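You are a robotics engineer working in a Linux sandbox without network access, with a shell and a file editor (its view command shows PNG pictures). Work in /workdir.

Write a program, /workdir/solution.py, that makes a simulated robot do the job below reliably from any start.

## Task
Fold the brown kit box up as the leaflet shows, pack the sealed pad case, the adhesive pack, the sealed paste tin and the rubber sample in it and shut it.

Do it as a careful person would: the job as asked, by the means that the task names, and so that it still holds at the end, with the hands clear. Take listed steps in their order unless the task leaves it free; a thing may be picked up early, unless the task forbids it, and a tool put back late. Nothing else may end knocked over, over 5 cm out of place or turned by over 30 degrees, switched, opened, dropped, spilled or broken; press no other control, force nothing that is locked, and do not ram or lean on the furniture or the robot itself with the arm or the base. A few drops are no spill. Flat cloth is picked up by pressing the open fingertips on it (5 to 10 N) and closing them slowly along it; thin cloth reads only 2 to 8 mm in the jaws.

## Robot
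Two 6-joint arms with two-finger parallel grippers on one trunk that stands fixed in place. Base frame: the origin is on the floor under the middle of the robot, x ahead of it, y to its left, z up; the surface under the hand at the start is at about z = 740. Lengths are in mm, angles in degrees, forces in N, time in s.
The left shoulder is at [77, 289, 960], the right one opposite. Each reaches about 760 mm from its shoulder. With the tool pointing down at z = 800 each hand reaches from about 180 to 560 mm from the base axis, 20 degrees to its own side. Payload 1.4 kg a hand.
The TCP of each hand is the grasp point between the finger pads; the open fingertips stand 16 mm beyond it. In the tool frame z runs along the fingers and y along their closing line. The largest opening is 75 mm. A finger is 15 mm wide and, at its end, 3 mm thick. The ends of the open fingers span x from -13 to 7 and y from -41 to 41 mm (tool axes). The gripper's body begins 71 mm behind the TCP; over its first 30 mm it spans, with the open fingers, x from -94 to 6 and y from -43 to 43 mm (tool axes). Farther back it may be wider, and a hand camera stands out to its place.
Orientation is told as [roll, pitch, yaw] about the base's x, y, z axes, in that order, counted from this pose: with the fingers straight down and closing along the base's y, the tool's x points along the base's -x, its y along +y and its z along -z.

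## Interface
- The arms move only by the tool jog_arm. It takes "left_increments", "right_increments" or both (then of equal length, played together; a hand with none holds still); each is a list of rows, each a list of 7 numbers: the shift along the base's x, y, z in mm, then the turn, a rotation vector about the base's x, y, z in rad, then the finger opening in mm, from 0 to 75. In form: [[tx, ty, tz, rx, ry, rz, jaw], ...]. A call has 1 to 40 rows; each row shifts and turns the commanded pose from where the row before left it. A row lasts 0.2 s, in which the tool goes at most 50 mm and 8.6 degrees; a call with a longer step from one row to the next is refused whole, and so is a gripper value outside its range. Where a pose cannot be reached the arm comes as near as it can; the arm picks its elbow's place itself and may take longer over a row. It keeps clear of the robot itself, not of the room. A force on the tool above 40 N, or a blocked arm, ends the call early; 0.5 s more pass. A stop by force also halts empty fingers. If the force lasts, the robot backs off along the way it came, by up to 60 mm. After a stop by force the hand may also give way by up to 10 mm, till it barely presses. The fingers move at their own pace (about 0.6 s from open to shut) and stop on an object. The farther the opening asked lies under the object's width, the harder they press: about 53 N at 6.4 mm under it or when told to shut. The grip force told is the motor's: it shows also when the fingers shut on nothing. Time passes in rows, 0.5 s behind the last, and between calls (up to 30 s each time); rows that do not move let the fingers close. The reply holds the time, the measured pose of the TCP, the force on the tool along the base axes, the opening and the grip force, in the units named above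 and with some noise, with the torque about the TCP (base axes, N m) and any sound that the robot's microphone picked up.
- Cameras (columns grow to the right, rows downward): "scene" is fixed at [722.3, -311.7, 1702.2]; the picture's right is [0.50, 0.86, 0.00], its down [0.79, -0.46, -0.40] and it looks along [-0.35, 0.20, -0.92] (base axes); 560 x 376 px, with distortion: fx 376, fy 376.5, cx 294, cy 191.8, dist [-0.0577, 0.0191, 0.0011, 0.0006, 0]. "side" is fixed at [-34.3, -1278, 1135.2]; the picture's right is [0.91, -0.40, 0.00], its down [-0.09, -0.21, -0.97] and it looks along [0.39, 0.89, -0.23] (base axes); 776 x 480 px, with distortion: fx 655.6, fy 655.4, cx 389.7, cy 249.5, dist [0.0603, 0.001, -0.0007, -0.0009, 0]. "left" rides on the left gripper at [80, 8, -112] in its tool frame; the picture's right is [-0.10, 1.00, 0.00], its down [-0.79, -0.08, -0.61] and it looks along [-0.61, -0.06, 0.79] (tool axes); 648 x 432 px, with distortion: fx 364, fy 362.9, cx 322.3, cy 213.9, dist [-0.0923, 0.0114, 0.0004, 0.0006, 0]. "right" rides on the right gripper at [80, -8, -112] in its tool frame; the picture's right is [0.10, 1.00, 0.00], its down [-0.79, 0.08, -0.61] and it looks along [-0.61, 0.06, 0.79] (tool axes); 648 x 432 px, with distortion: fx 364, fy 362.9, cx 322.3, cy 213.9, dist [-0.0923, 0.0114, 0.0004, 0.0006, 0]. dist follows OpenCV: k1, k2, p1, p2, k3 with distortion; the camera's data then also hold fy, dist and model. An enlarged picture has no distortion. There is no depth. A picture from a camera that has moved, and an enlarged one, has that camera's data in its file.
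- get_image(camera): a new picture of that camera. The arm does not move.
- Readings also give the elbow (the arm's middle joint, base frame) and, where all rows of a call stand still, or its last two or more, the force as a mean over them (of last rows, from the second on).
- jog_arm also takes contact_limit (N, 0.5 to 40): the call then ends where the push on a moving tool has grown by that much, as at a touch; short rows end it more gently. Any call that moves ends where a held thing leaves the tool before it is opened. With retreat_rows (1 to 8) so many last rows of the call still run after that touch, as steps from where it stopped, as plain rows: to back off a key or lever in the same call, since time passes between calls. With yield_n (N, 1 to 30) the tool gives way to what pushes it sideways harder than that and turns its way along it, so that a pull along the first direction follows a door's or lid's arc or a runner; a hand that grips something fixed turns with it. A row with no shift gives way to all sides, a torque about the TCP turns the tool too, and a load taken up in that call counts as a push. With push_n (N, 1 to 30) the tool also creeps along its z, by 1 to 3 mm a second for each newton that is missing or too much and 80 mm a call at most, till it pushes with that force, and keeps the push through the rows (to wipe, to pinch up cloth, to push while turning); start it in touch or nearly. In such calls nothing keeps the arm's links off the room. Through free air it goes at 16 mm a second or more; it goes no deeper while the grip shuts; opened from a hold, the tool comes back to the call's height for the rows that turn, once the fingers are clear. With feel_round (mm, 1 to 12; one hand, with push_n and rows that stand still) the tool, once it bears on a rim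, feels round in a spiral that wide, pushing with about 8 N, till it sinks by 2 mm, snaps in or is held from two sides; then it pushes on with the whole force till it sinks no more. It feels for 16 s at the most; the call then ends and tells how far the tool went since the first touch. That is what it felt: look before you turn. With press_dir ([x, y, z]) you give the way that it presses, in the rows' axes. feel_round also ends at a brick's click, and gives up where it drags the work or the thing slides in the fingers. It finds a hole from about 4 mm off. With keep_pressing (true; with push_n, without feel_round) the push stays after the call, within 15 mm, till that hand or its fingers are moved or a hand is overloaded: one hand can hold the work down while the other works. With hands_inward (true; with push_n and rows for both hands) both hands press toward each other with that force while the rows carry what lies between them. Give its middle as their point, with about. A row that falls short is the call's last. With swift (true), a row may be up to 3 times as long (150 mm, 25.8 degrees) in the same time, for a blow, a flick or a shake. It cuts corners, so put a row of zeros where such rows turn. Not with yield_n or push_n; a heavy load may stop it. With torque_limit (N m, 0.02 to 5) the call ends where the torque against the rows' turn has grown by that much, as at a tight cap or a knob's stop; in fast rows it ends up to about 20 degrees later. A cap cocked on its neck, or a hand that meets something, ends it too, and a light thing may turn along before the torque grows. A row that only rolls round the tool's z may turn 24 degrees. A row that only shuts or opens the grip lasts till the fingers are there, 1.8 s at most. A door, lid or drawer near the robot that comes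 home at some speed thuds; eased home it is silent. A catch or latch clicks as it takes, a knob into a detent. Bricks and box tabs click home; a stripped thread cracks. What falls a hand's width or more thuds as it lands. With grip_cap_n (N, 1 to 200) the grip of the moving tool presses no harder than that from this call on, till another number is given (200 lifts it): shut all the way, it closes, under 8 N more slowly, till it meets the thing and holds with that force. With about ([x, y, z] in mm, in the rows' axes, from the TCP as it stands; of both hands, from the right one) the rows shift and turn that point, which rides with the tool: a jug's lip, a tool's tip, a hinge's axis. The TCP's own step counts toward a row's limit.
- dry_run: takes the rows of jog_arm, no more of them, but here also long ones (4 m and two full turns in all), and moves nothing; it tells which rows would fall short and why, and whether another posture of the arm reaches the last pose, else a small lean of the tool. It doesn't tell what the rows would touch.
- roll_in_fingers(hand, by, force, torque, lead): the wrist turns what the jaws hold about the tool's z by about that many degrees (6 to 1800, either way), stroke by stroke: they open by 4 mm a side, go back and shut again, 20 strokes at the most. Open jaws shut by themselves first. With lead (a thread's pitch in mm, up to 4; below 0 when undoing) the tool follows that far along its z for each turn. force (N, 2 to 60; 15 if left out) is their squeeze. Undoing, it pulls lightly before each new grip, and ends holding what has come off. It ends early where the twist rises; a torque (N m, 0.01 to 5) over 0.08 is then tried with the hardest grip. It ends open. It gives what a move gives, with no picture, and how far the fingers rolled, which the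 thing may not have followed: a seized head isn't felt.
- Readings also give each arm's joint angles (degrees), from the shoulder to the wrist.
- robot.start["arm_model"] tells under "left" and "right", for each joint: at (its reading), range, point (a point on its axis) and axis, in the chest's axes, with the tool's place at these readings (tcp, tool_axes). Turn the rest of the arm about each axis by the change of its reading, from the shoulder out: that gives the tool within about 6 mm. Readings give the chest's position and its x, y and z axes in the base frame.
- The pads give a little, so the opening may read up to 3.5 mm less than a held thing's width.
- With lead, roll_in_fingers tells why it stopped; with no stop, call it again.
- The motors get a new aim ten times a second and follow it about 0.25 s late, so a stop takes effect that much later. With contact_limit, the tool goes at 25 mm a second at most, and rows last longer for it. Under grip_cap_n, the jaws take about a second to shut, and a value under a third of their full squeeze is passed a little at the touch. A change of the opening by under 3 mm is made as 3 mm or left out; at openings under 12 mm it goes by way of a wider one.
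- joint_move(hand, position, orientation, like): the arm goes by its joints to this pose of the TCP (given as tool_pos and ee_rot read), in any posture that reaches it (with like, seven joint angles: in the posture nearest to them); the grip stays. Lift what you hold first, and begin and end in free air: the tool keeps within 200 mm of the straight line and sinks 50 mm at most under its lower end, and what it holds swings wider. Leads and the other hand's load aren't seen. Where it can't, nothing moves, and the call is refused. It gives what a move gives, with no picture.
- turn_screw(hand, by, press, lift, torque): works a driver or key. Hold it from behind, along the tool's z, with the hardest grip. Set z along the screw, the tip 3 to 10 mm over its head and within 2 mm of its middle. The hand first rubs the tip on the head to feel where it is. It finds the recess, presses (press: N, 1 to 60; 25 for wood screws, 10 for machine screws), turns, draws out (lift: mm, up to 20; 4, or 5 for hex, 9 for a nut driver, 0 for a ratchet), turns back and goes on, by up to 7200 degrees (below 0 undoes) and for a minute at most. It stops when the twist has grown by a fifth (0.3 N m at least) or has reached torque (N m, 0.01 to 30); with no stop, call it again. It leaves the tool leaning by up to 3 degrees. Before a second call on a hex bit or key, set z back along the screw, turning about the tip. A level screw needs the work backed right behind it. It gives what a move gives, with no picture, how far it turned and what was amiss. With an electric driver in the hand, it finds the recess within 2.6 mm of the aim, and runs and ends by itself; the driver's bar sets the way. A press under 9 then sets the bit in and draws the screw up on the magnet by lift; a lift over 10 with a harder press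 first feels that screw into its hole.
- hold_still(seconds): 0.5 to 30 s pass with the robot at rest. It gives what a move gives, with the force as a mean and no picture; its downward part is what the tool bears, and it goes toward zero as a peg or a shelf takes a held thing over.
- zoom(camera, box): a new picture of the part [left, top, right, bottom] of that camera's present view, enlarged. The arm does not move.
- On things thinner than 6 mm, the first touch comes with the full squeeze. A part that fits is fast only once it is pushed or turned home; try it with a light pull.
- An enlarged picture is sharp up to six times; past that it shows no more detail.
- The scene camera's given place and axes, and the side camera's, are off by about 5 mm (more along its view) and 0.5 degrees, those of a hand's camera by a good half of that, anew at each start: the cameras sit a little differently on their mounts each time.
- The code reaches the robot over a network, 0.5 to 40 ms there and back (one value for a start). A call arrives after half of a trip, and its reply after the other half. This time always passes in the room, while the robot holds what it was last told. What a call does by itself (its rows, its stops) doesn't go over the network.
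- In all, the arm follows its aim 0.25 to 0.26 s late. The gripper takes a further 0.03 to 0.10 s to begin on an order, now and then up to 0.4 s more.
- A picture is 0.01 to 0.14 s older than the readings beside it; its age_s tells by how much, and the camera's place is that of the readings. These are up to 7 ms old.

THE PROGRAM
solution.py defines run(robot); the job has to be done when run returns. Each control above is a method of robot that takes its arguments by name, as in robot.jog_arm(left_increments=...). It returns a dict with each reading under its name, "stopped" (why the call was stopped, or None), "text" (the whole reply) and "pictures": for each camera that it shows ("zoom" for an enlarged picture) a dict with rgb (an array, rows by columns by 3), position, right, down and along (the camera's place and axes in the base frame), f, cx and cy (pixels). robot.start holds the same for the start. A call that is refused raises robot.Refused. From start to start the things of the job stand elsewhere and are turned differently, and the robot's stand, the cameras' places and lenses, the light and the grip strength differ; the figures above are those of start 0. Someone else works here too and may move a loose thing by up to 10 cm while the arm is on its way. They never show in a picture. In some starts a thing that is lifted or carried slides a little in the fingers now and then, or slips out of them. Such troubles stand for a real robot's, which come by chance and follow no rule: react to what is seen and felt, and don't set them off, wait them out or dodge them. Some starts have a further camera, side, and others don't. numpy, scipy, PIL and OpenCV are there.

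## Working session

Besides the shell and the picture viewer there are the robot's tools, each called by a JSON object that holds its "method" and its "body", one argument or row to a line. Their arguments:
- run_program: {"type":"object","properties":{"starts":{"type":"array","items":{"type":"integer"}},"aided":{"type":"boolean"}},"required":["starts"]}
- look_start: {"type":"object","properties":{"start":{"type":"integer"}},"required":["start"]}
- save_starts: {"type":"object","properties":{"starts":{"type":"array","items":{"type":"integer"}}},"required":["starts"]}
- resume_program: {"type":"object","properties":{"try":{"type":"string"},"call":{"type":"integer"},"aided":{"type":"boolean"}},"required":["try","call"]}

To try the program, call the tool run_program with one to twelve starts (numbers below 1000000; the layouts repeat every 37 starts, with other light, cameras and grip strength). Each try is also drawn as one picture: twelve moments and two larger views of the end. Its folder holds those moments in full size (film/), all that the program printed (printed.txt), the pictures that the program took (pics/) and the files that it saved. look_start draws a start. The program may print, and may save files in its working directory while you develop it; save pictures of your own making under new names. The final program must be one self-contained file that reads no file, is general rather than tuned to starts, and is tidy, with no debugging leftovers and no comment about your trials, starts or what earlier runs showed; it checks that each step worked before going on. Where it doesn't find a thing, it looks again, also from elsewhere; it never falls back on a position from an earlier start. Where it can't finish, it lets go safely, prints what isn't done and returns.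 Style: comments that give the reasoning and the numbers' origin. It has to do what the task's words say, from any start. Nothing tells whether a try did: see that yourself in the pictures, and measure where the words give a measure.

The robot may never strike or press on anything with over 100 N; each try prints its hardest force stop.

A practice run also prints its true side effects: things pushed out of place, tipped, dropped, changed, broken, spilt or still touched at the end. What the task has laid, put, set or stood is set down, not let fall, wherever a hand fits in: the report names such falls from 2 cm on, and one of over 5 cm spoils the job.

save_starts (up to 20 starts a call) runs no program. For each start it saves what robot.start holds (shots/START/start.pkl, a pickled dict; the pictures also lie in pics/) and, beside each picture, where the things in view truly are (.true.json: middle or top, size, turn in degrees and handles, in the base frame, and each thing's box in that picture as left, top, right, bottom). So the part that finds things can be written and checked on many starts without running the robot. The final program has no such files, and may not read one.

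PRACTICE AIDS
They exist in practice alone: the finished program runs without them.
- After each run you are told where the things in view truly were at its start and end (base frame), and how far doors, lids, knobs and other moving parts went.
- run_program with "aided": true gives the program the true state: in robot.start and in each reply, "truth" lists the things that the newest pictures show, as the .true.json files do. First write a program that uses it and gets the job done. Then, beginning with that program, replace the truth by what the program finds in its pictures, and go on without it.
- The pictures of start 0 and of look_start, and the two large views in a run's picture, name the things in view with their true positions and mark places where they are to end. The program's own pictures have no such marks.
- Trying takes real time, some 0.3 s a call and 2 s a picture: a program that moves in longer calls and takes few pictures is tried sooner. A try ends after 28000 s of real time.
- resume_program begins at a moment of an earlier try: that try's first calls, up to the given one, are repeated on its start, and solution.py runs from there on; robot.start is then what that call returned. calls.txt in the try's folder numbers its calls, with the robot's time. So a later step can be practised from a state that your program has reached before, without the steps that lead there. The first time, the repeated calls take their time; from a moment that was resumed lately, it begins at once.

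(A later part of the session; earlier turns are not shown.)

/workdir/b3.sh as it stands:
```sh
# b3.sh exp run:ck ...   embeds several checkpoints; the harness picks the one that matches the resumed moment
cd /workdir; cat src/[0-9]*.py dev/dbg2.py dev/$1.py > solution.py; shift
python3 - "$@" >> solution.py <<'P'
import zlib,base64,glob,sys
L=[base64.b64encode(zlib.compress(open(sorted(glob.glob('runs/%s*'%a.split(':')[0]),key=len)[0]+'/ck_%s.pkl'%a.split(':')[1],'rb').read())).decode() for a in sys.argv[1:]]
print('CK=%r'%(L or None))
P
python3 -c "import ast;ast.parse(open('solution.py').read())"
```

```bash
cd /workdir; cat src/9_front.py src/9z_run.py; cat dev/dbg2.py
```

```text
# ---------------------------------------------------------------- the front wall, with two hands

# The near wall leans out, which lifts its ear above the front wall. There the ear would jam under the inner
# wall by friction, so the right hand keeps the near wall upright while the left one works.

FRONT_PARTS = 'front', 'top', 'inner', 'near front ear', 'far front ear'


def hold_keys(box, *grip):
    """Shut on the near wall, keeping it upright and pressing it on the bench."""
    keys = wall_keys(box, 'near', *grip)
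    origin, axis = box.crease('near')
    keys[-1] = keys[-1]._replace(R=turn(axis) @ keys[-1].R)
    return keys + [keys[-1]._replace(wrench=wrench_at(-12 * UP, origin - keys[-1].p), folds={'near': 90})]


def plan_hold(room, box, work):
    """The best way for the right hand to hold the box while the left one goes through `work`."""
    def margin_of(grip, need):
        keys = hold_keys(box, *grip)
        margin = min(box.crease('near')[0][0] - room.bench.edge - 6, room.margin('right', keys, ['near'], need, room.parked('left'), box))
        if margin < need:
            return margin
        return min(margin, room.margin('left', work, FRONT_PARTS, need, room.arms['right'].shape(keys[-1]), box))

    return best([(abs(along) / 25 + abs(lean) / 10, (along, flip, lean))
                 for along, flip, lean in product((0, -25, -50), (1, -1), (0, -15, -30))], margin_of)


class Roll:
    """The left hand's inner fingertip on the inner wall, `radius` from its crease. It pushes with `force`
    and pulls `outward` along the card. Where no gap is given, the outer finger is on the front wall, and
    pushes that `inward`. The tip's corner and the arm's bending put the touch 3 mm ahead of the tip."""

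    def __init__(self, box, along, lean):
        self.box, self.along, self.lean = box, along, lean
        self.start = [box.angles[name] for name in FRONT_PARTS[:3]]

    def key(self, front, top, inner, radius, roll, gap, force, outward=0., inward=0., off=3.):
        u, v = self.box.axes[:, 0], self.box.axes[:, 1]
        folds = {'front': front, 'top': top, 'inner': inner}
        R, t = self.box.folded(folds).frames()['inner']
        tip = t + R @ [self.along, PANELS['inner'].pivot[1] + radius, -off * min(1, (270 - front - top - inner) / 60)]
        turned = turn(-roll * u) @ turn(self.lean * v)
        y, z = turned @ v, -turned @ UP
        gap = (88 - self.box.local(tip)[1]) / cos(roll) if gap is None else gap
        return Key(tip + gap / 2 * y, np.stack([cross(y, z), y, z], 1), gap,
                   wrench_at(R @ [0, outward, force], -gap / 2 * y) + wrench_at(-inward * v, gap / 2 * y), folds)

    def lag(self, arm, key):
        """How far the inner fingertip is short of its place at this key, across the card."""
        p, R = arm.pose()
        return (key.p - key.jaw / 2 * key.R[:, 1] - p + arm.gap / 2 * R[:, 1]) @ self.box.folded(key.folds).frames()['inner'][0][:, 2]

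    def raising(self):
        """The shut fingers go under the lifted edge and carry it round; the front wall has the longer lever and
        rises first. After a try that failed the card stands already, and they only come up to it."""
        def level(out, height, push=0.):
            return self.key(*self.start, 0, 42, 0, 0)._replace(p=self.box.point(self.along, out, height), wrench=wrench_at(push * (UP - v)))

        v, (front, top, inner) = self.box.axes[:, 1], self.start
        if front + top + inner > 110:
            return ([self.key(*self.start, 30, 20, 0, 0, off=off) for off in (45, 5)]
                    + [self.key(angle, top, inner, 30, 20, 0, 2.5) for angle in ((front + 88) / 2, 88)])
        (_, foot, under), (_, edge, high) = (self.box.local(self.key(*self.start, radius, 42, 0, 0, off=0).p) for radius in (7, 50))
        edge, under = max(edge, foot + 10), max(under, 9)
        low = np.clip(high - 9, 4, under)
        bent = max(top + inner - 2, 28)
        rows = [(12, bent + 2, 4, 10, 42, 0, 3.2, .5, .5, 2), (30, bent, 2, 10, 42, 0, 4.5, .5, 0, 2),
                (55, bent, 2, 10, 42, 0, 4, .3, 0, 2), (85, bent, 2, 10, 42, 15, 3.5, 0, 0, 1)]
        return ([level(edge + 45, 65), level(edge + 14, low + 2), level(edge - 4, low), level(foot + 2, under, 2)]
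                + [self.key(*row) for row in rows if row[0] > front + 5])

    def rolling(self):
        """Of two creases in a row, the one that gives first takes all the bend. The top one has to, so the
        fingertip stays close to it until it is square. It then goes out, for the lever that the tabs need
        to scrape over the floor."""
        #       front top inner radius roll gap force outward inward
        rows = [(89, 40, 5, 18, 38, 36, 5, .5), (89, 60, 7, 20, 32, 38, 7.5), (89, 85, 9, 22, 24, None, 8, 0, 2),
                (89, 85, 10, 40, 20, None, 3, 2, 4), (89, 92, 25, 40, 10, None, 6, 1, 3), (89, 90, 50, 40, 0, None, 5.5, 2.5, 4),
                (89, 88, 72, 41, 0, None, 5, 3, 6)]
        return [row for row in rows if row[1] + row[2] > sum(self.start[1:]) + 10]

    def closing(self):
        keys = [self.key(89, 78, 100, 42, 0, None, 6, 3, 7)]
        shut = keys[0]._replace(jaw=4, wrench=wrench_at(-self.box.axes[:, 1] - 6 * UP))
        free = Key(shut.p, shut.R, 35, folds=shut.folds)
        return keys + [shut, free, free._replace(p=free.p + 70 * UP)]

    def keys(self):
        return self.raising() + [self.key(*row) for row in self.rolling()] + self.closing()

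    def work(self, rig):
        """Where the card does not give, the push grows by 2 N at a time."""
        arm = rig.arms['left']
        for key in self.raising()[1:]:
            rig.insist('left', key, 6, rest=2)
        for row in self.rolling():
            for extra in range(0, 9, 2):
                key = self.key(*row[:6], row[6] + extra, *row[7:])
                rig.insist('left', key, 6, rest=2)
                if self.lag(arm, key) < 3 + row[3] / 15:
                    break
            else:
                raise Stopped('the inner wall does not give')
        for key in self.closing()[:2]:
            rig.insist('left', key, 6, rest=3)
        if not 6 < arm.gap < 11:
            raise Stopped('the inner wall did not go down')


def strip_keys(box, along, lean, roll, spin, force):
    """The flat of the shut fingertips on the strip between the two creases. The tabs stand in their slots'
    mouths; they click home at about 12 N, and 26 N levels the strip."""
    R, p = box.axes @ turn(roll * EX) @ turn(lean * EY) @ tool(spin), box.point(along, 79.5, 57.5)
    return [Key(p - 40 * R[:, 2], R, 0), Key(p + 6 * UP, R, 0)] + [Key(p, R, 0, wrench_at(-push * UP)) for push in (3, force)]


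def plan_press(room, box, hand, places, force, other):
    def margin_of(press, need):
        return min(box.point(press[0], 83, 0)[0] - room.bench.edge - 10,
                   room.margin(hand, strip_keys(box, *press), FRONT_PARTS + ('near', 'far'), need, other, box))

    return best([(abs(lean) / 10 + abs(roll - 5) / 10, (along, lean, roll, spin, force))
                 for along, lean, roll, spin in product(places, (0, 10, 20, -10), (0, 10, 20), (-90, 90))], margin_of)


def plan_front(room, box, floor, name):
    def left_margin(grip, need):
        work = Roll(box, *grip).keys()
        margin = min(box.point(grip[0], 83, 0)[0] - room.bench.edge - 6, room.margin('left', work, FRONT_PARTS, need, room.parked('right'), box))
        if margin < need:
            return margin
        press, first = plan_press(room, box.folded(work[-3].folds), 'right', (60, 74), 18, room.arms['left'].shape(work[-3]))
        pin, second = plan_hold(room, box, work) if press else (None, -np.inf)
        others[grip] = pin, press
        return min(margin, 3 + min(first, second))

    others = {}
    grip, score = best([(abs(along + 30) / 20 + abs(lean + 15) / 8, (along, lean))
                        for along, lean in product((-15, -30, -45, -58), (-5, -15, -28))], left_margin, floor)
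    return grip and (grip, *others[grip]), score


def press_strip(rig, hand, press):
    rig.travel(hand, strip_keys(rig.room.box, *press)[0], 1)
    rig.look(hand)
    keys = strip_keys(rig.room.box, *press)
    rig.move(hand, keys[1:2], 6, rest=1)
    rig.settle(hand)
    rig.move(hand, keys[2:], 4, rest=3)
    return keys[2::-1]


def roll_front(rig, grip, pin, press):
    """The right hand holds a side wall upright, as a stop for the front wall, while the left one rolls the
    inner wall over. Then the left one keeps it there while the right one presses the tabs home."""
    room, left, clicks, sides = rig.room, rig.arms['left'], rig.clicks, rig.room.box.angles
    if arrive(rig, 'right', hold_keys(room.box, *pin)[0]):
        hold = hold_keys(room.box, *pin)
        try:
            rig.move('right', hold[1:2])
            rig.move('right', hold[2:4], 4, rest=3)
            if not 1 < rig.arms['right'].gap < 5:
                raise Stopped('the side wall was not caught')
            rig.move('right', hold[4:])
            rig.belief.folded('near', 89, 2)
            rig.belief.moved(3)
            rig.believe()
            rig.travel('left', Roll(room.box, *grip).raising()[0], 1)
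            rig.look('left')
            roll = Roll(room.box, *grip)
            for name, angle in zip(FRONT_PARTS, (45, 45, 45, 88, 88)):
                rig.belief.folded(name, angle, 3 if 'ear' in name else 20)
            roll.work(rig)
            rig.move('right', hold[3:4])
            rig.move('right', hold[1:2], 6, rest=1)
            rig.move('right', hold[:1])
            for name, angle in zip(FRONT_PARTS + ('near', 'far'), (90, 72, 108, 89, 89, 88.5, 88.5)):
                rig.belief.folded(name, angle, 1.5)
            rig.belief.moved(6)
            rig.believe()
            back = press_strip(rig, 'right', press)
            for jaw in (9.5, 13, 35):
                rig.insist('left', Key(*left.key()[:2], jaw), rest=3)
            rig.move('right', back, 8)
            rig.move('left', roll.closing()[-1:])
        except Stopped as stop:
            print(stop)
            rig.escape('left')
            rig.escape('right')
        if rig.clicks == clicks:
            for name, angle in zip(FRONT_PARTS[:3], (50, 48, 55)):
                rig.belief.folded(name, angle, 18)
            for name in SIDES:
                rig.belief.folded(name, sides[name], 3)
        rig.belief.moved(8)
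        rig.believe()
    rig.park('right')
    inspect(rig, 'left', 'front', sure=3)


def fold_front(rig):
    """The front wall stays upright only if the tabs are in their slots."""
    room = rig.room
    for _ in range(4):
        if room.box.angles['front'] > 84:
            rig.belief.locked(*FRONT_PARTS, 'near', 'far')
            rig.believe()
            rig.park('left')
            press = plan_press(room, room.box, 'right', (0, -35, -65), 27, room.parked('left'))[0]
            if press:
                with suppress(Stopped):
                    rig.move('right', press_strip(rig, 'right', press), 8)
                rig.escape('right')
                rig.belief.moved(5)
            return
        roll_front(rig, *make_room(rig, plan_front, 'front wall'))
    raise Trouble('the tabs do not catch in their slots')


# ---------------------------------------------------------------- the job

STEPS = (('find the blank', survey), ('raise the side walls', raise_sides), ('fold the ears in', fold_ears),
         ('roll the front wall over', fold_front), ('fold the wings and the flap', fold_wings),
         ('raise the lid', raise_lid), ('pack the four things', pack), ('shut the lid', shut_lid))


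def clear_hands(rig):
    for hand in HANDS:
        with suppress(Trouble, rig.robot.Refused):
            if rig.arms[hand].jaw < 75 or rig.arms[hand].wrench.any():
                rig.escape(hand)
    for hand in HANDS:
        with suppress(Trouble, rig.robot.Refused):
            rig.park(hand)


def attempt(rig, step):
    """Each step starts from what it sees, so one that went wrong can be begun again. Returns the last trouble."""
    for _ in range(3):
        try:
            return step(rig)
        except (Trouble, rig.robot.Refused) as error:
            print('trouble:', error)
            trouble = error
            clear_hands(rig)
            rig.belief.moved(10)
            rig.look('scene')
    return trouble


def run(robot):
    rig = Rig(robot)
    for i, (_, step) in enumerate(STEPS):
        trouble = attempt(rig, step)
        if trouble:
            print(f'Stopped: {trouble}. Not done:', ', '.join(name for name, _ in STEPS[i:]))
            return
    clear_hands(rig)
    print('The box is folded, packed and shut.')

import pickle,base64,time,zlib
np.set_printoptions(precision=1,suppress=True,linewidth=200)
TN={'right side':'near','left side':'far','right front ear':'near front ear','right back ear':'near back ear','left front ear':'far front ear','left back ear':'far back ear',
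 'front wall':'front','wall top':'top','inner wall':'inner','back wall':'back','lid':'lid','lid flap':'flap','right lid wing':'near wing','left lid wing':'far wing'}
DBG=dict(trace=None,looks=False)
import builtins,traceback
LOGF=open('log.txt','w')
def print(*a,**k): builtins.print(*a,**k,file=LOGF); LOGF.flush()
def say(*a): print(*a); builtins.print(*a)
class Counted:
    def __init__(s,r,n0): s._r=r; s.n=n0; s.start=r.start; s.Refused=r.Refused; s.T={}; s.note(r.start)
    def note(s,rep):
        s.now={t['name']:t for t in rep.get('truth',[])}; s.T.update(s.now); s.t=rep.get('time_s',getattr(s,'t',0))
        for k,v in rep.items():
            if 'sound' in k or 'hear' in k or 'micro' in k: print('   SOUND',k,v,s.t)
    def __getattr__(s,k):
        f=getattr(s._r,k)
        def g(**kw):
            s.n+=1; rep=f(**kw); s.note(rep); return rep
        return g
def hinges(b,now=False): return {TN[n[14:]]:t['now'] for n,t in (b.robot.now if now else b.robot.T).items() if 'now' in t and n[14:] in TN}
def short(n): return ''.join(w[0] for w in n.split()) if ' ' in n else n
def ang(b,*names):
    d=hinges(b); return ' '.join('%s=%.0f'%(short(n),d[n]) for n in (names or [n for n in HINGES if abs(d.get(n,0))>1.5]) if n in d)
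def errs(b):
    d=hinges(b,True); a=b.room.box.angles.get
    return ' '.join('%s:%.0f/%.0f~%.0f'%(short(n),a(n),d[n],b.belief.doubt(n)) for n in d if abs(a(n)-d[n])>3.5 and abs(a(n)-d[n])>1.5*b.belief.doubt(n))
def ck(b,name):
    pickle.dump(dict(n=b.robot.n,t=b.robot.t,a={h:b.arms[h].__dict__ for h in HANDS},T=b.robot.T,x=b.belief.x,P=b.belief.P,loose=b.belief.loose,clicks=b.clicks,bench=tuple(b.room.bench),extra=getattr(b,'extra',{}),things={k:t.__dict__ for k,t in b.room.things.items()}),open('ck_%s.pkl'%name,'wb')); print('CK',name,b.robot.n,'t%.0f'%b.robot.t)
def restore(b,st):
    b.arms={}; b.clicks=st.get('clicks',0); b.extra=st['extra']
    for h in HANDS: b.arms[h]=Arm.__new__(Arm); b.arms[h].adrift=False; b.arms[h].__dict__.update(st['a'][h])
    b.room=Room(b.arms); b.belief=Belief(); b.belief.x,b.belief.P=st['x'],st['P']; b.belief.loose=st.get('loose',b.belief.loose); b.room.bench=Bench(*st['bench']); b.believe()
    for k,d in st.get('things',{}).items(): b.room.things[k]=Thing.__new__(Thing); b.room.things[k].__dict__.update(d)
def rig(robot):
    sts=[pickle.loads(zlib.decompress(base64.b64decode(c))) for c in ([CK] if isinstance(CK,str) else CK or [])]
    def off(st):
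        if 't' in st and 'time_s' in robot.start: return abs(st['t']-robot.start['time_s'])/3
        pics=robot.start.get('pictures',{})
        return min([norm(np.array(pics[h]['position'])-st['a'][h]['p']-st['a'][h]['R']@MOUNT[h][0]) for h in HANDS if h in pics] or [99]) if 'left_tool_pos' not in robot.start else sum(norm(np.array(robot.start[h+'_tool_pos'])-st['a'][h]['p']+st['a'][h]['R']@TIP) for h in HANDS)
    st=min(sts,key=off) if sts else None
    if len(sts)>1: print('ck off',[round(off(s),1) for s in sts])
    r=Counted(robot,st['n'] if st else 0)
    if st is None:
        b=Rig(r); b.extra={}; return b
    b=Rig.__new__(Rig); b.robot=r; b.reply=robot.start; r.T={**st['T'],**r.T}; restore(b,st)
    return b
_send,_update,_look=Rig.send,Belief.update,Rig.look
def _s(b,h,*a,**k):
    try: _send(b,h,*a,**k)
    finally:
        t=DBG['trace'] and DBG['trace'](b)
        if t: print('  ',t)
LOG=[]
def _u(bel,pic,*a,**k):
    x,P=bel.x.copy(),bel.P.copy(); f=_update(bel,pic,*a,**k); LOG.append((pic.camera,pic.links,np.packbits(pic.free>0),x,P.astype(np.float32),bel.x.copy(),DBG.get('n'))); return f
_picture=Rig.picture
def _p(b,*a,**k): p=_picture(b,*a,**k); DBG['n']=(p.position,hinges(b,True)); return p
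def _l(b,cam,*a,**k):
    f=_look(b,cam,*a,**k); e=errs(b)
    if DBG['looks'] or f is None or e and DBG.get('errs'): print('   look',b.robot.n,cam,'%.2f'%f.share if f else 'FAILED',e)
    return f
def dump(): open('looks.pkl','wb').write(zlib.compress(pickle.dumps(LOG)))
Rig.send,Belief.update,Rig.look,Rig.picture=_s,_u,_l,_p
CAMS={}
def zoom_at(b,cam,P,half):
    if cam not in CAMS: CAMS[cam]=b.robot.get_image(camera=cam)['pictures'][cam]
    pic=CAMS[cam]; C=(P-pic['position'])@np.stack([pic['right'],pic['down'],pic['along']],1); u,v=pic['f']*C[:2]/C[2]+[pic['cx'],pic['cy']]; w=half*pic['f']/C[2]; a=pic['rgb'].shape[0]/pic['rgb'].shape[1]
    return b.robot.zoom(camera=cam,box=[float(u-w),float(v-w*a),float(u+w),float(v+w*a)])['pictures']['zoom']
def state(b,h,name):
    A=b.arms[h]; p,R=A.pose(); o,ax=b.room.box.crease(name); out,up=cross(UP,ax),UP; e=R[:,1]*np.sign(R[:,1]@out); i=p-e*A.gap/2-o
    return 'r%.0f i%.0f,%.0f gap%.1f g%.0f F%.0f a%.0f'%(atan(e@up,e@out),-i@out,i@up+1.5,A.gap,A.grip,-A.force()[2],hinges(b).get(name,np.nan))
def tipzoom(b,h,out,half=22,both=False):
    A=b.arms[h]; R=A.pose()[1]; s=0 if both else np.sign(R[:,1]@out); place,axes=MOUNT[h]; pic=b.robot.start.get('pictures',{}).get(h) or dict(f=364,cx=322,cy=214)
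    C=(np.array([0,s*A.gap/2,-4.])-place)@axes; u,v=pic['f']*C[:2]/C[2]+[pic['cx'],pic['cy']]; w=half*pic['f']/C[2]
    b.robot.zoom(camera=h,box=[float(u-w),float(v-w*2/3),float(u+w),float(v+w*2/3)])

MODE=[0]
def tpose(b):
    t=b.robot.T.get('brown kit box'); return np.r_[t['centre'][:2],wrap(t['yaw']+180)] if t and 'yaw' in t else np.zeros(3)
def logged(f,label,what):
    def g(b,*a):
        p0=tpose(b); S=[]; mv=b.move
        def move(h,*x,**k):
            try: mv(h,*x,**k)
            finally: A=b.arms[h]; S.append('%.0f/%.0f/%s'%(A.gap,A.grip,what(b,a,p0)))
        b.move=move
        try: return f(b,*a)
        finally: del b.move; print(label(*a),'|',*S,'=>',what(b,a,p0),'d',*np.round(tpose(b)-p0).astype(int),'t%.0f'%b.robot.t)
    return g
def hs(b,*n): d=hinges(b); return ','.join('%.0f'%d.get(k,np.nan) for k in n)
pinch=logged(pinch,lambda n,k,*g:'%s %s %s'%(k.__name__,short(n),g),lambda b,a,p:hs(b,*(('front','top','inner') if a[0]=='top' else a[:1])))
shift=logged(shift,lambda g,grip:'shift %s %s'%(g.round(),grip),lambda b,a,p:hs(b,a[1][0]))
fold_ear=logged(fold_ear,lambda n,g:'ear %s %s'%(short(n),g),lambda b,a,p:hs(b,a[0],PANELS[a[0]].parent)+',y%.0f'%(tpose(b)-p)[2])
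def truthify(b,*names):
    d=hinges(b)
    for n in names or d: b.belief.folded(n,d[n],1.5)
    b.belief.moved(4); b.believe()
def mv(b,h,ks,*a,**k):
    for _ in range(3):
        try: return b.move(h,ks,*a,**k)
        except Stopped as e:
            print(str(e)[:70])
            if 'held thing' not in str(e): return
def closeview(b,h,P,want,n=1500):
    """pose whose camera sees P from about direction `want` (from P to camera)"""
    rg=np.random.default_rng(0); arm=b.arms[h]; place,axes=MOUNT[h]; out=[]
    for dx,dy,z,spin,tilt,side in rg.uniform([-150,-200,0,-180,0,0],[150,50,150,180,45,360],(n*4,6)):
        p=P+[dx,dy,z]; R=tool(spin,tilt,side); c=p+R@place; C=(P-c)@(R@axes)
        if C[2]<50 or abs(C[0]/C[2])>.6 or not -.45<C[1]/C[2]<.1: continue
        d=norm(c-P); out.append((d+600*(1-(c-P)@want/d),Key(p,R,75)))
    for s,k in sorted(out,key=lambda o:o[0]):
        if b.room.margin(h,[k],need=15)>15 and b.route(h,k)[0]>8: print('view',round(s)); return k
def hz(b,h,P,half):
    pic=b.picture(h); eye,axes=b.belief.camera(pic); C=(P-eye)@axes; u,v=364*C[:2]/C[2]+[322,214]; w=half*364/C[2]
    b.robot.zoom(camera=h,box=[float(u-w),float(v-w*2/3),float(u+w),float(v+w*2/3)])
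def H(b): d=hinges(b); return ','.join('%.1f'%d[k] for k in ('front','top','inner','near','far','near front ear','far front ear'))
```

```bash
cd /workdir; sh b3.sh f1; tail -3 solution.py
```

```text
    except Exception: say(traceback.format_exc()[-900:]); ck(b,'fail')
    dump()
CK=None
```

{"method": "run_program", "body": {
  "starts": [33,16,10,5,21,0],
  "aided": true
}}

```text
start 33: the program ran to its end; ended at 977 s after 437 calls; force stops 0; side effects: none; picture: runs/096_start33/film.png
truly, at the start (base frame, mm): brown kit box middle [395.0, -208.0, 741.0], turned 160.0 degrees; sealed pad case middle [507.0, 35.0, 749.0], turned 76.0 degrees; brown kit box inside top [395.0, -210.0, 743.0], turned 160.0 degrees; adhesive pack middle [636.0, 83.0, 750.0], turned -141.0 degrees; sealed paste tin middle [348.0, 70.0, 749.0], turned -6.0 degrees; rubber sample middle [280.0, 130.0, 749.0], turned 110.0 degrees; brown kit box right side middle [284.0, -168.0, 741.0], turned to -0.0 degrees (shut 90.0, open 0.0); brown kit box front wall middle [434.0, -102.0, 741.0], turned to -0.0 degrees (shut 90.0, open 0.0); brown kit box right front ear middle [323.0, -62.0, 741.0], turned to -0.0 degrees (shut 90.0, open 0.0); brown kit box wall top middle [445.0, -74.0, 741.0], turned to -0.0 degrees (shut 90.0, open 0.0); brown kit box back wall middle [357.0, -315.0, 741.0], turned to -0.0 degrees (shut 90.0, open 0.0); brown kit box inner wall middle [455.0, -46.0, 741.0], turned to -0.0 degrees (shut 90.0, open 0.0); brown kit box right back ear middle [246.0, -273.0, 741.0], turned to 0.0 degrees (shut 90.0, open 0.0); brown kit box left side middle [506.0, -249.0, 741.0], turned to 0.0 degrees (shut 90.0, open 0.0); brown kit box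 left front ear middle [545.0, -143.0, 741.0], turned to -0.0 degrees (shut 90.0, open 0.0); brown kit box left back ear middle [468.0, -354.0, 741.0], turned to 0.0 degrees (shut 90.0, open 0.0)
truly, at the end (base frame, mm): brown kit box middle [418.0, -140.0, 741.0], turned -180.0 degrees; sealed pad case middle [514.0, 37.0, 749.0], turned 82.0 degrees; brown kit box inside top [418.0, -142.0, 743.0], turned -180.0 degrees; adhesive pack middle [636.0, 83.0, 750.0], turned -141.0 degrees; sealed paste tin middle [349.0, 73.0, 749.0], turned -1.0 degrees; rubber sample middle [280.0, 130.0, 749.0], turned 110.0 degrees; bored stopper middle [380.0, -618.0, 762.0], turned -90.0 degrees; brown kit box right lid wing middle [332.0, -365.0, 762.0], turned to 93.0 degrees (shut 90.0, open 0.0); brown kit box lid flap middle [418.0, -456.0, 759.0], turned to 51.8 degrees (shut 90.0, open 0.0); bored stopper middle [380.0, -688.0, 762.0], turned -90.0 degrees; ageing tube middle [465.0, -618.0, 803.0], turned -90.0 degrees; ageing tube middle [465.0, -688.0, 803.0], turned -90.0 degrees; brown kit box lid middle [418.0, -361.0, 742.0], turned to -0.0 degrees (shut 90.0, open 0.0); tube board middle [420.0, -688.0, 759.0], turned -90.0 degrees; bored stopper middle [380.0, -758.0, 762.0], turned -90.0 degrees; ageing tube middle [465.0, -758.0, 803.0], turned -90.0 degrees
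truly, parts that move: brown kit box right side turns from 90 (shut) to 0 (open) degrees: -0 at the start, -0 to 129.2 on the way, 75.4 at the end; brown kit box front wall turns from 90 (shut) to 0 (open) degrees: -0 at the start, -0.2 to 90.5 on the way, 48.2 at the end; brown kit box right front ear turns from 90 (shut) to 0 (open) degrees: -0 at the start, -0.6 to 148.1 on the way, 83.1 at the end; brown kit box wall top turns from 90 (shut) to 0 (open) degrees: -0 at the start, -0.1 to 80.9 on the way, 43.5 at the end; brown kit box back wall turns from 90 (shut) to 0 (open) degrees: -0 at the start, -1.9 to 11.1 on the way, 0 at the end; brown kit box inner wall turns from 90 (shut) to 0 (open) degrees: -0 at the start, -1.2 to 109.4 on the way, 61.3 at the end; brown kit box right back ear turns from 90 (shut) to 0 (open) degrees: 0 at the start, 0 to 164 on the way, 87.9 at the end; brown kit box left side turns from 90 (shut) to 0 (open) degrees: 0 at the start, 0 to 149.4 on the way, 86.8 at the end
STOP raise the lid the lid does not stay up

start 16: the program ran to its end; ended at 1129 s after 567 calls; force stops 0; side effects: none; picture: runs/096_start16/film.png
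truly, at the start (base frame, mm): brown kit box middle [397.0, -194.0, 741.0], turned 180.0 degrees; sealed pad case middle [445.0, 61.0, 749.0], turned 17.0 degrees; brown kit box inside top [397.0, -196.0, 743.0], turned 180.0 degrees; adhesive pack middle [576.0, 88.0, 750.0], turned 80.0 degrees; sealed paste tin middle [350.0, 85.0, 749.0], turned 73.0 degrees; rubber sample middle [282.0, 67.0, 749.0], turned 94.0 degrees; brown kit box right side middle [279.0, -194.0, 741.0], turned to 0.0 degrees (shut 90.0, open 0.0); brown kit box back wall middle [396.0, -308.0, 741.0], turned to -0.0 degrees (shut 90.0, open 0.0); brown kit box right back ear middle [278.0, -306.0, 741.0], turned to 0.0 degrees (shut 90.0, open 0.0); brown kit box front wall middle [397.0, -81.0, 741.0], turned to -0.0 degrees (shut 90.0, open 0.0); brown kit box right front ear middle [279.0, -81.0, 741.0], turned to -0.0 degrees (shut 90.0, open 0.0); brown kit box wall top middle [397.0, -51.0, 741.0], turned to -0.0 degrees (shut 90.0, open 0.0); brown kit box left side middle [515.0, -195.0, 741.0], turned to 0.0 degrees (shut 90.0, open 0.0); brown kit box inner wall middle [397.0, -22.0, 741.0], turned to -0.0 degrees (shut 90.0, open 0.0); brown kit box left back ear middle [514.0, -307.0, 741.0], turned to 0.0 degrees (shut 90.0, open 0.0); brown kit box left front ear middle [515.0, -82.0, 741.0], turned to -0.0 degrees (shut 90.0, open 0.0)
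truly, at the end (base frame, mm): brown kit box middle [507.0, -144.0, 742.0], turned 176.0 degrees; sealed pad case middle [451.0, 108.0, 749.0], turned -11.0 degrees; brown kit box inside top [507.0, -145.0, 743.0], turned 176.0 degrees; adhesive pack middle [576.0, 88.0, 750.0], turned 80.0 degrees; sealed paste tin middle [350.0, 85.0, 749.0], turned 73.0 degrees; rubber sample middle [282.0, 67.0, 749.0], turned 94.0 degrees; bored stopper middle [380.0, -618.0, 762.0], turned -90.0 degrees; bored stopper middle [380.0, -688.0, 762.0], turned -90.0 degrees; ageing tube middle [465.0, -618.0, 803.0], turned -90.0 degrees; brown kit box right lid wing middle [386.0, -361.0, 742.0], turned to 0.1 degrees (shut 90.0, open 0.0); ageing tube middle [465.0, -688.0, 803.0], turned -90.0 degrees; tube board middle [420.0, -688.0, 759.0], turned -90.0 degrees; bored stopper middle [380.0, -758.0, 762.0], turned -90.0 degrees; brown kit box lid flap middle [487.0, -468.0, 742.0], turned to 0.4 degrees (shut 90.0, open 0.0); ageing tube middle [465.0, -758.0, 803.0], turned -90.0 degrees; brown kit box lid middle [493.0, -365.0, 742.0], turned to -0.0 degrees (shut 90.0, open 0.0)
truly, parts that move: brown kit box right side turns from 90 (shut) to 0 (open) degrees: 0 at the start, 0 to 128 on the way, 75.6 at the end; brown kit box back wall turns from 90 (shut) to 0 (open) degrees: -0 at the start, -1.7 to 1 on the way, 0.1 at the end; brown kit box right back ear turns from 90 (shut) to 0 (open) degrees: 0 at the start, 0 to 164 on the way, 78.9 at the end; brown kit box front wall turns from 90 (shut) to 0 (open) degrees: -0 at the start, -0.2 to 90.5 on the way, 51.4 at the end; brown kit box right front ear turns from 90 (shut) to 0 (open) degrees: -0 at the start,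 -1.7 to 147.8 on the way, 84.5 at the end; brown kit box wall top turns from 90 (shut) to 0 (open) degrees: -0 at the start, -0 to 75.7 on the way, 42.8 at the end; brown kit box left side turns from 90 (shut) to 0 (open) degrees: 0 at the start, 0 to 149.1 on the way, 87.6 at the end; brown kit box inner wall turns from 90 (shut) to 0 (open) degrees: -0 at the start, -1.4 to 109.3 on the way, 63.4 at the end
STOP roll the front wall over the tabs do not catch in their slots

start 10: the program ran to its end; ended at 943 s after 478 calls; force stops 1, the hardest at 40 N; side effects: none; picture: runs/096_start10/film.png
truly, at the start (base frame, mm): brown kit box middle [435.0, -178.0, 741.0], turned 176.0 degrees; sealed pad case middle [399.0, 112.0, 749.0], turned 16.0 degrees; brown kit box inside top [435.0, -179.0, 743.0], turned 176.0 degrees; adhesive pack middle [533.0, 130.0, 750.0], turned -118.0 degrees; sealed paste tin middle [428.0, 191.0, 749.0], turned 109.0 degrees; rubber sample middle [672.0, 111.0, 749.0], turned -36.0 degrees; brown kit box right front ear middle [326.0, -57.0, 741.0], turned to -0.0 degrees (shut 90.0, open 0.0); brown kit box right side middle [317.0, -169.0, 741.0], turned to 0.0 degrees (shut 90.0, open 0.0); brown kit box inner wall middle [448.0, -6.0, 741.0], turned to -0.0 degrees (shut 90.0, open 0.0); brown kit box front wall middle [443.0, -65.0, 741.0], turned to -0.0 degrees (shut 90.0, open 0.0); brown kit box wall top middle [446.0, -35.0, 741.0], turned to -0.0 degrees (shut 90.0, open 0.0); brown kit box right back ear middle [309.0, -281.0, 741.0], turned to 0.0 degrees (shut 90.0, open 0.0); brown kit box back wall middle [426.0, -291.0, 741.0], turned to -0.0 degrees (shut 90.0, open 0.0);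 brown kit box left front ear middle [561.0, -74.0, 741.0], turned to -0.0 degrees (shut 90.0, open 0.0); brown kit box left side middle [553.0, -187.0, 741.0], turned to 0.0 degrees (shut 90.0, open 0.0); brown kit box right lid wing middle [311.0, -394.0, 741.0], turned to 0.0 degrees (shut 90.0, open 0.0)
truly, at the end (base frame, mm): brown kit box middle [473.0, -171.0, 741.0], turned -175.0 degrees; sealed pad case middle [399.0, 112.0, 749.0], turned 16.0 degrees; brown kit box inside top [473.0, -172.0, 743.0], turned -175.0 degrees; adhesive pack middle [533.0, 130.0, 750.0], turned -118.0 degrees; sealed paste tin middle [428.0, 191.0, 749.0], turned 109.0 degrees; rubber sample middle [672.0, 111.0, 749.0], turned -36.0 degrees; bored stopper middle [427.0, -572.0, 762.0], turned -89.0 degrees; brown kit box right lid wing middle [386.0, -404.0, 742.0], turned to 0.1 degrees (shut 90.0, open 0.0); bored stopper middle [429.0, -642.0, 762.0], turned -89.0 degrees; ageing tube middle [512.0, -570.0, 803.0], turned -88.0 degrees; bored stopper middle [431.0, -712.0, 762.0], turned -89.0 degrees; ageing tube middle [514.0, -640.0, 803.0], turned -88.0 degrees; brown kit box lid flap middle [502.0, -494.0, 742.0], turned to 0.2 degrees (shut 90.0, open 0.0); tube board middle [469.0, -642.0, 759.0], turned -88.0 degrees; brown kit box right back ear middle [411.0, -266.0, 775.0], turned to 78.4 degrees (shut 90.0, open 0.0); brown kit box lid middle [493.0, -391.0, 741.0], turned to -0.0 degrees (shut 90.0, open 0.0)
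truly, parts that move: brown kit box right front ear turns from 90 (shut) to 0 (open) degrees: -0 at the start, -0.9 to 148.9 on the way, 84.8 at the end; brown kit box right side turns from 90 (shut) to 0 (open) degrees: 0 at the start, 0 to 127.6 on the way, 74.7 at the end; brown kit box inner wall turns from 90 (shut) to 0 (open) degrees: -0 at the start, -0.1 to 111.1 on the way, 63 at the end; brown kit box front wall turns from 90 (shut) to 0 (open) degrees: -0 at the start, -0.2 to 90.5 on the way, 33.4 at the end; brown kit box wall top turns from 90 (shut) to 0 (open) degrees: -0 at the start, -0.1 to 97.3 on the way, 51.7 at the end; brown kit box right back ear turns from 90 (shut) to 0 (open) degrees: 0 at the start, -1.1 to 164.1 on the way, 78.4 at the end; brown kit box back wall turns from 90 (shut) to 0 (open) degrees: -0 at the start, -2.4 to 0.9 on the way, 0 at the end; brown kit box left front ear turns from 90 (shut) to 0 (open) degrees: -0 at the start, -30.8 to 149.9 on the way, 85.7 at the end
STOP roll the front wall over the tabs do not catch in their slots

start 5: the program ran to its end; ended at 1072 s after 560 calls; force stops 1, the hardest at 40 N; side effects: none; picture: runs/096_start5/film.png
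truly, at the start (base frame, mm): brown kit box middle [395.0, -190.0, 741.0], turned 165.0 degrees; sealed pad case middle [430.0, 73.0, 749.0], turned -163.0 degrees; brown kit box inside top [395.0, -192.0, 743.0], turned 165.0 degrees; adhesive pack middle [551.0, 139.0, 750.0], turned 76.0 degrees; sealed paste tin middle [329.0, 84.0, 749.0], turned 125.0 degrees; rubber sample middle [585.0, 33.0, 749.0], turned -10.0 degrees; brown kit box right side middle [281.0, -160.0, 741.0], turned to -0.0 degrees (shut 90.0, open 0.0); brown kit box back wall middle [366.0, -300.0, 741.0], turned to -0.0 degrees (shut 90.0, open 0.0); brown kit box right back ear middle [252.0, -269.0, 741.0], turned to 0.0 degrees (shut 90.0, open 0.0); brown kit box front wall middle [425.0, -81.0, 741.0], turned to -0.0 degrees (shut 90.0, open 0.0); brown kit box right front ear middle [310.0, -51.0, 741.0], turned to -0.0 degrees (shut 90.0, open 0.0); brown kit box wall top middle [432.0, -52.0, 741.0], turned to -0.0 degrees (shut 90.0, open 0.0); brown kit box left side middle [510.0, -221.0, 741.0], turned to 0.0 degrees (shut 90.0, open 0.0); brown kit box inner wall middle [440.0, -24.0, 741.0], turned to -0.0 degrees (shut 90.0, open 0.0); brown kit box left back ear middle [481.0, -330.0, 741.0], turned to 0.0 degrees (shut 90.0, open 0.0); brown kit box left front ear middle [538.0, -112.0, 741.0], turned to -0.0 degrees (shut 90.0, open 0.0)
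truly, at the end (base frame, mm): brown kit box middle [421.0, -90.0, 741.0], turned -179.0 degrees; sealed pad case middle [379.0, -127.0, 752.0], turned 92.0 degrees; brown kit box inside top [421.0, -92.0, 743.0], turned -179.0 degrees; adhesive pack middle [458.0, -127.0, 753.0], turned 136.0 degrees; sealed paste tin middle [454.0, -55.0, 752.0], turned 140.0 degrees; rubber sample middle [377.0, -55.0, 752.0], turned -72.0 degrees; bored stopper middle [380.0, -618.0, 762.0], turned -90.0 degrees; bored stopper middle [380.0, -688.0, 762.0], turned -90.0 degrees; ageing tube middle [465.0, -618.0, 803.0], turned -90.0 degrees; ageing tube middle [465.0, -688.0, 803.0], turned -90.0 degrees; tube board middle [420.0, -688.0, 759.0], turned -90.0 degrees; bored stopper middle [380.0, -758.0, 762.0], turned -90.0 degrees; ageing tube middle [465.0, -758.0, 803.0], turned -90.0 degrees; brown kit box right front ear middle [358.0, -7.0, 768.0], turned to 89.6 degrees (shut 90.0, open 0.0); brown kit box wall top middle [420.0, -6.0, 795.0], turned to 88.9 degrees (shut 90.0, open 0.0); brown kit box front wall middle [420.0, -3.0, 768.0], turned to 89.5 degrees (shut 90.0, open 0.0)
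truly, parts that move: brown kit box right side turns from 90 (shut) to 0 (open) degrees: -0 at the start, -0 to 128.2 on the way, 89.6 at the end; brown kit box back wall turns from 90 (shut) to 0 (open) degrees: -0 at the start, -2.1 to 90.5 on the way, 87.7 at the end; brown kit box right back ear turns from 90 (shut) to 0 (open) degrees: 0 at the start, 0 to 164.6 on the way, 89.6 at the end; brown kit box front wall turns from 90 (shut) to 0 (open) degrees: -0 at the start, -0.3 to 90.5 on the way, 89.5 at the end; brown kit box right front ear turns from 90 (shut) to 0 (open) degrees: -0 at the start, -1.2 to 148.2 on the way, 89.6 at the end; brown kit box wall top turns from 90 (shut) to 0 (open) degrees: -0 at the start, -0 to 98.5 on the way, 88.9 at the end; brown kit box left side turns from 90 (shut) to 0 (open) degrees: 0 at the start, 0 to 149.1 on the way, 89.6 at the end; brown kit box inner wall turns from 90 (shut) to 0 (open) degrees: -0 at the start, -0.1 to 109.3 on the way, 90.4 at the end
DONE front=90 top=89 inner=90 back=88 lid=94 flap=86 near=90 nfe=90 nbe=90 nw=92 far=90 ffe=90 fbe=90 fw=88

start 21: the program ran to its end; ended at 1335 s after 682 calls; force stops 0; side effects: none; picture: runs/096_start21/film.png
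truly, at the start (base frame, mm): brown kit box middle [432.0, -239.0, 741.0], turned 170.0 degrees; sealed pad case middle [430.0, 61.0, 749.0], turned 137.0 degrees; brown kit box inside top [431.0, -241.0, 743.0], turned 170.0 degrees; adhesive pack middle [551.0, 1.0, 750.0], turned 138.0 degrees; sealed paste tin middle [329.0, 17.0, 749.0], turned 84.0 degrees; rubber sample middle [334.0, 94.0, 749.0], turned -6.0 degrees; brown kit box right side middle [315.0, -218.0, 741.0], turned to 0.0 degrees (shut 90.0, open 0.0); brown kit box right back ear middle [296.0, -329.0, 741.0], turned to 0.0 degrees (shut 90.0, open 0.0); brown kit box right front ear middle [335.0, -108.0, 741.0], turned to -0.0 degrees (shut 90.0, open 0.0); brown kit box back wall middle [412.0, -351.0, 741.0], turned to -0.0 degrees (shut 90.0, open 0.0); brown kit box front wall middle [451.0, -127.0, 741.0], turned to -0.0 degrees (shut 90.0, open 0.0); brown kit box right lid wing middle [287.0, -442.0, 741.0], turned to 0.0 degrees (shut 90.0, open 0.0); brown kit box wall top middle [456.0, -98.0, 741.0], turned to -0.0 degrees (shut 90.0, open 0.0); brown kit box inner wall middle [462.0, -69.0, 741.0], turned to -0.0 degrees (shut 90.0, open 0.0); brown kit box lid middle [393.0, -457.0, 741.0], turned to 0.0 degrees (shut 90.0, open 0.0); brown kit box left side middle [548.0, -259.0, 741.0], turned to 0.0 degrees (shut 90.0, open 0.0)
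truly, at the end (base frame, mm): brown kit box middle [400.0, -102.0, 741.0], turned 180.0 degrees; sealed pad case middle [434.0, -138.0, 752.0], turned 157.0 degrees; brown kit box inside top [400.0, -104.0, 743.0], turned 180.0 degrees; adhesive pack middle [437.0, -71.0, 753.0], turned 134.0 degrees; sealed paste tin middle [329.0, 17.0, 749.0], turned 84.0 degrees; rubber sample middle [424.0, 59.0, 749.0], turned -8.0 degrees; brown kit box lid flap middle [399.0, -352.0, 905.0], turned to 47.1 degrees (shut 90.0, open 0.0); brown kit box right lid wing middle [314.0, -279.0, 847.0], turned to 95.0 degrees (shut 90.0, open 0.0); bored stopper middle [380.0, -668.0, 762.0], turned -90.0 degrees; brown kit box lid middle [399.0, -291.0, 829.0], turned to 2.7 degrees (shut 90.0, open 0.0); ageing tube middle [465.0, -668.0, 803.0], turned -90.0 degrees; bored stopper middle [380.0, -738.0, 762.0], turned -90.0 degrees; ageing tube middle [465.0, -738.0, 803.0], turned -90.0 degrees; brown kit box left lid wing middle [488.0, -280.0, 847.0], turned to 84.2 degrees (shut 90.0, open 0.0); tube board middle [420.0, -738.0, 759.0], turned -90.0 degrees; bored stopper middle [380.0, -808.0, 762.0], turned -90.0 degrees
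truly, parts that move: brown kit box right side turns from 90 (shut) to 0 (open) degrees: 0 at the start, 0 to 122.7 on the way, 89.8 at the end; brown kit box right back ear turns from 90 (shut) to 0 (open) degrees: 0 at the start, -0.7 to 164.9 on the way, 90.7 at the end; brown kit box right front ear turns from 90 (shut) to 0 (open) degrees: -0 at the start, -1.2 to 147 on the way, 89.6 at the end; brown kit box back wall turns from 90 (shut) to 0 (open) degrees: -0 at the start, -2.1 to 49.9 on the way, 39 at the end; brown kit box front wall turns from 90 (shut) to 0 (open) degrees: -0 at the start, -0.2 to 90.7 on the way, 89.5 at the end; brown kit box right lid wing turns from 90 (shut) to 0 (open) degrees: 0 at the start, 0 to 160.2 on the way, 95 at the end; brown kit box wall top turns from 90 (shut) to 0 (open) degrees: -0 at the start, -0.1 to 90.2 on the way, 87.7 at the end; brown kit box inner wall turns from 90 (shut) to 0 (open) degrees: -0 at the start, -0.1 to 110.4 on the way, 91.5 at the end
STOP pack the four things the paste tin does not get into the box

start 0: the program ran to its end; ended at 602 s after 267 calls; force stops 1, the hardest at 40 N; side effects: none; picture: runs/096_start0/film.png
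truly, at the start (base frame, mm): brown kit box middle [434.0, -173.0, 741.0], turned -178.0 degrees; sealed pad case middle [630.0, 55.0, 749.0], turned 165.0 degrees; brown kit box inside top [434.0, -175.0, 743.0], turned -178.0 degrees; adhesive pack middle [535.0, 100.0, 750.0], turned -12.0 degrees; sealed paste tin middle [349.0, 86.0, 749.0], turned -170.0 degrees; rubber sample middle [425.0, 120.0, 749.0], turned 32.0 degrees; brown kit box right side middle [316.0, -178.0, 741.0], turned to 0.0 degrees (shut 90.0, open 0.0); brown kit box right back ear middle [321.0, -291.0, 741.0], turned to 0.0 degrees (shut 90.0, open 0.0); brown kit box right front ear middle [311.0, -66.0, 741.0], turned to -0.0 degrees (shut 90.0, open 0.0); brown kit box back wall middle [438.0, -286.0, 741.0], turned to -0.0 degrees (shut 90.0, open 0.0); brown kit box inner wall middle [426.0, -1.0, 741.0], turned to -0.0 degrees (shut 90.0, open 0.0); brown kit box front wall middle [429.0, -60.0, 741.0], turned to -0.0 degrees (shut 90.0, open 0.0); brown kit box wall top middle [428.0, -30.0, 741.0], turned to -0.0 degrees (shut 90.0, open 0.0); brown kit box left side middle [552.0, -168.0, 741.0], turned to 0.0 degrees (shut 90.0, open 0.0); brown kit box right lid wing middle [336.0, -402.0, 741.0], turned to 0.0 degrees (shut 90.0, open 0.0); brown kit box left back ear middle [556.0, -281.0, 741.0], turned to 0.0 degrees (shut 90.0, open 0.0)
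truly, at the end (base frame, mm): brown kit box middle [370.0, -62.0, 331.0], turned 94.0 degrees; sealed pad case middle [630.0, 55.0, 749.0], turned 165.0 degrees; brown kit box inside top [368.0, -62.0, 331.0], turned 94.0 degrees; adhesive pack middle [535.0, 100.0, 750.0], turned -12.0 degrees; sealed paste tin middle [337.0, 101.0, 749.0], turned -169.0 degrees; rubber sample middle [425.0, 120.0, 749.0], turned 32.0 degrees; bored stopper middle [430.0, -618.0, 762.0], turned -90.0 degrees; bored stopper middle [430.0, -688.0, 762.0], turned -90.0 degrees; ageing tube middle [515.0, -618.0, 803.0], turned -90.0 degrees; bored stopper middle [430.0, -758.0, 762.0], turned -90.0 degrees; ageing tube middle [515.0, -688.0, 803.0], turned -90.0 degrees; tube board middle [470.0, -688.0, 759.0], turned -90.0 degrees; ageing tube middle [515.0, -758.0, 803.0], turned -90.0 degrees
truly, parts that move: brown kit box right side turns from 90 (shut) to 0 (open) degrees: 0 at the start, 0 to 122.7 on the way, 70.7 at the end; brown kit box right back ear turns from 90 (shut) to 0 (open) degrees: 0 at the start, 0 to 11 on the way, 10.9 at the end; brown kit box right front ear turns from 90 (shut) to 0 (open) degrees: -0 at the start, -0.5 to 1.7 on the way, 0.6 at the end; brown kit box back wall turns from 90 (shut) to 0 (open) degrees: -0 at the start, -4 to 0.9 on the way, -1 at the end; brown kit box inner wall turns from 90 (shut) to 0 (open) degrees: -0 at the start, -3.9 to 14.7 on the way, -1.1 at the end; brown kit box front wall turns from 90 (shut) to 0 (open) degrees: -0 at the start, -9 to 2.3 on the way, -0.8 at the end; brown kit box wall top turns from 90 (shut) to 0 (open) degrees: -0 at the start, -0.1 to 40.6 on the way, 12.8 at the end; brown kit box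 left side turns from 90 (shut) to 0 (open) degrees: 0 at the start, 0 to 146 on the way, 83.9 at the end
STOP fold the ears in cannot make out the box (near back ear)
```

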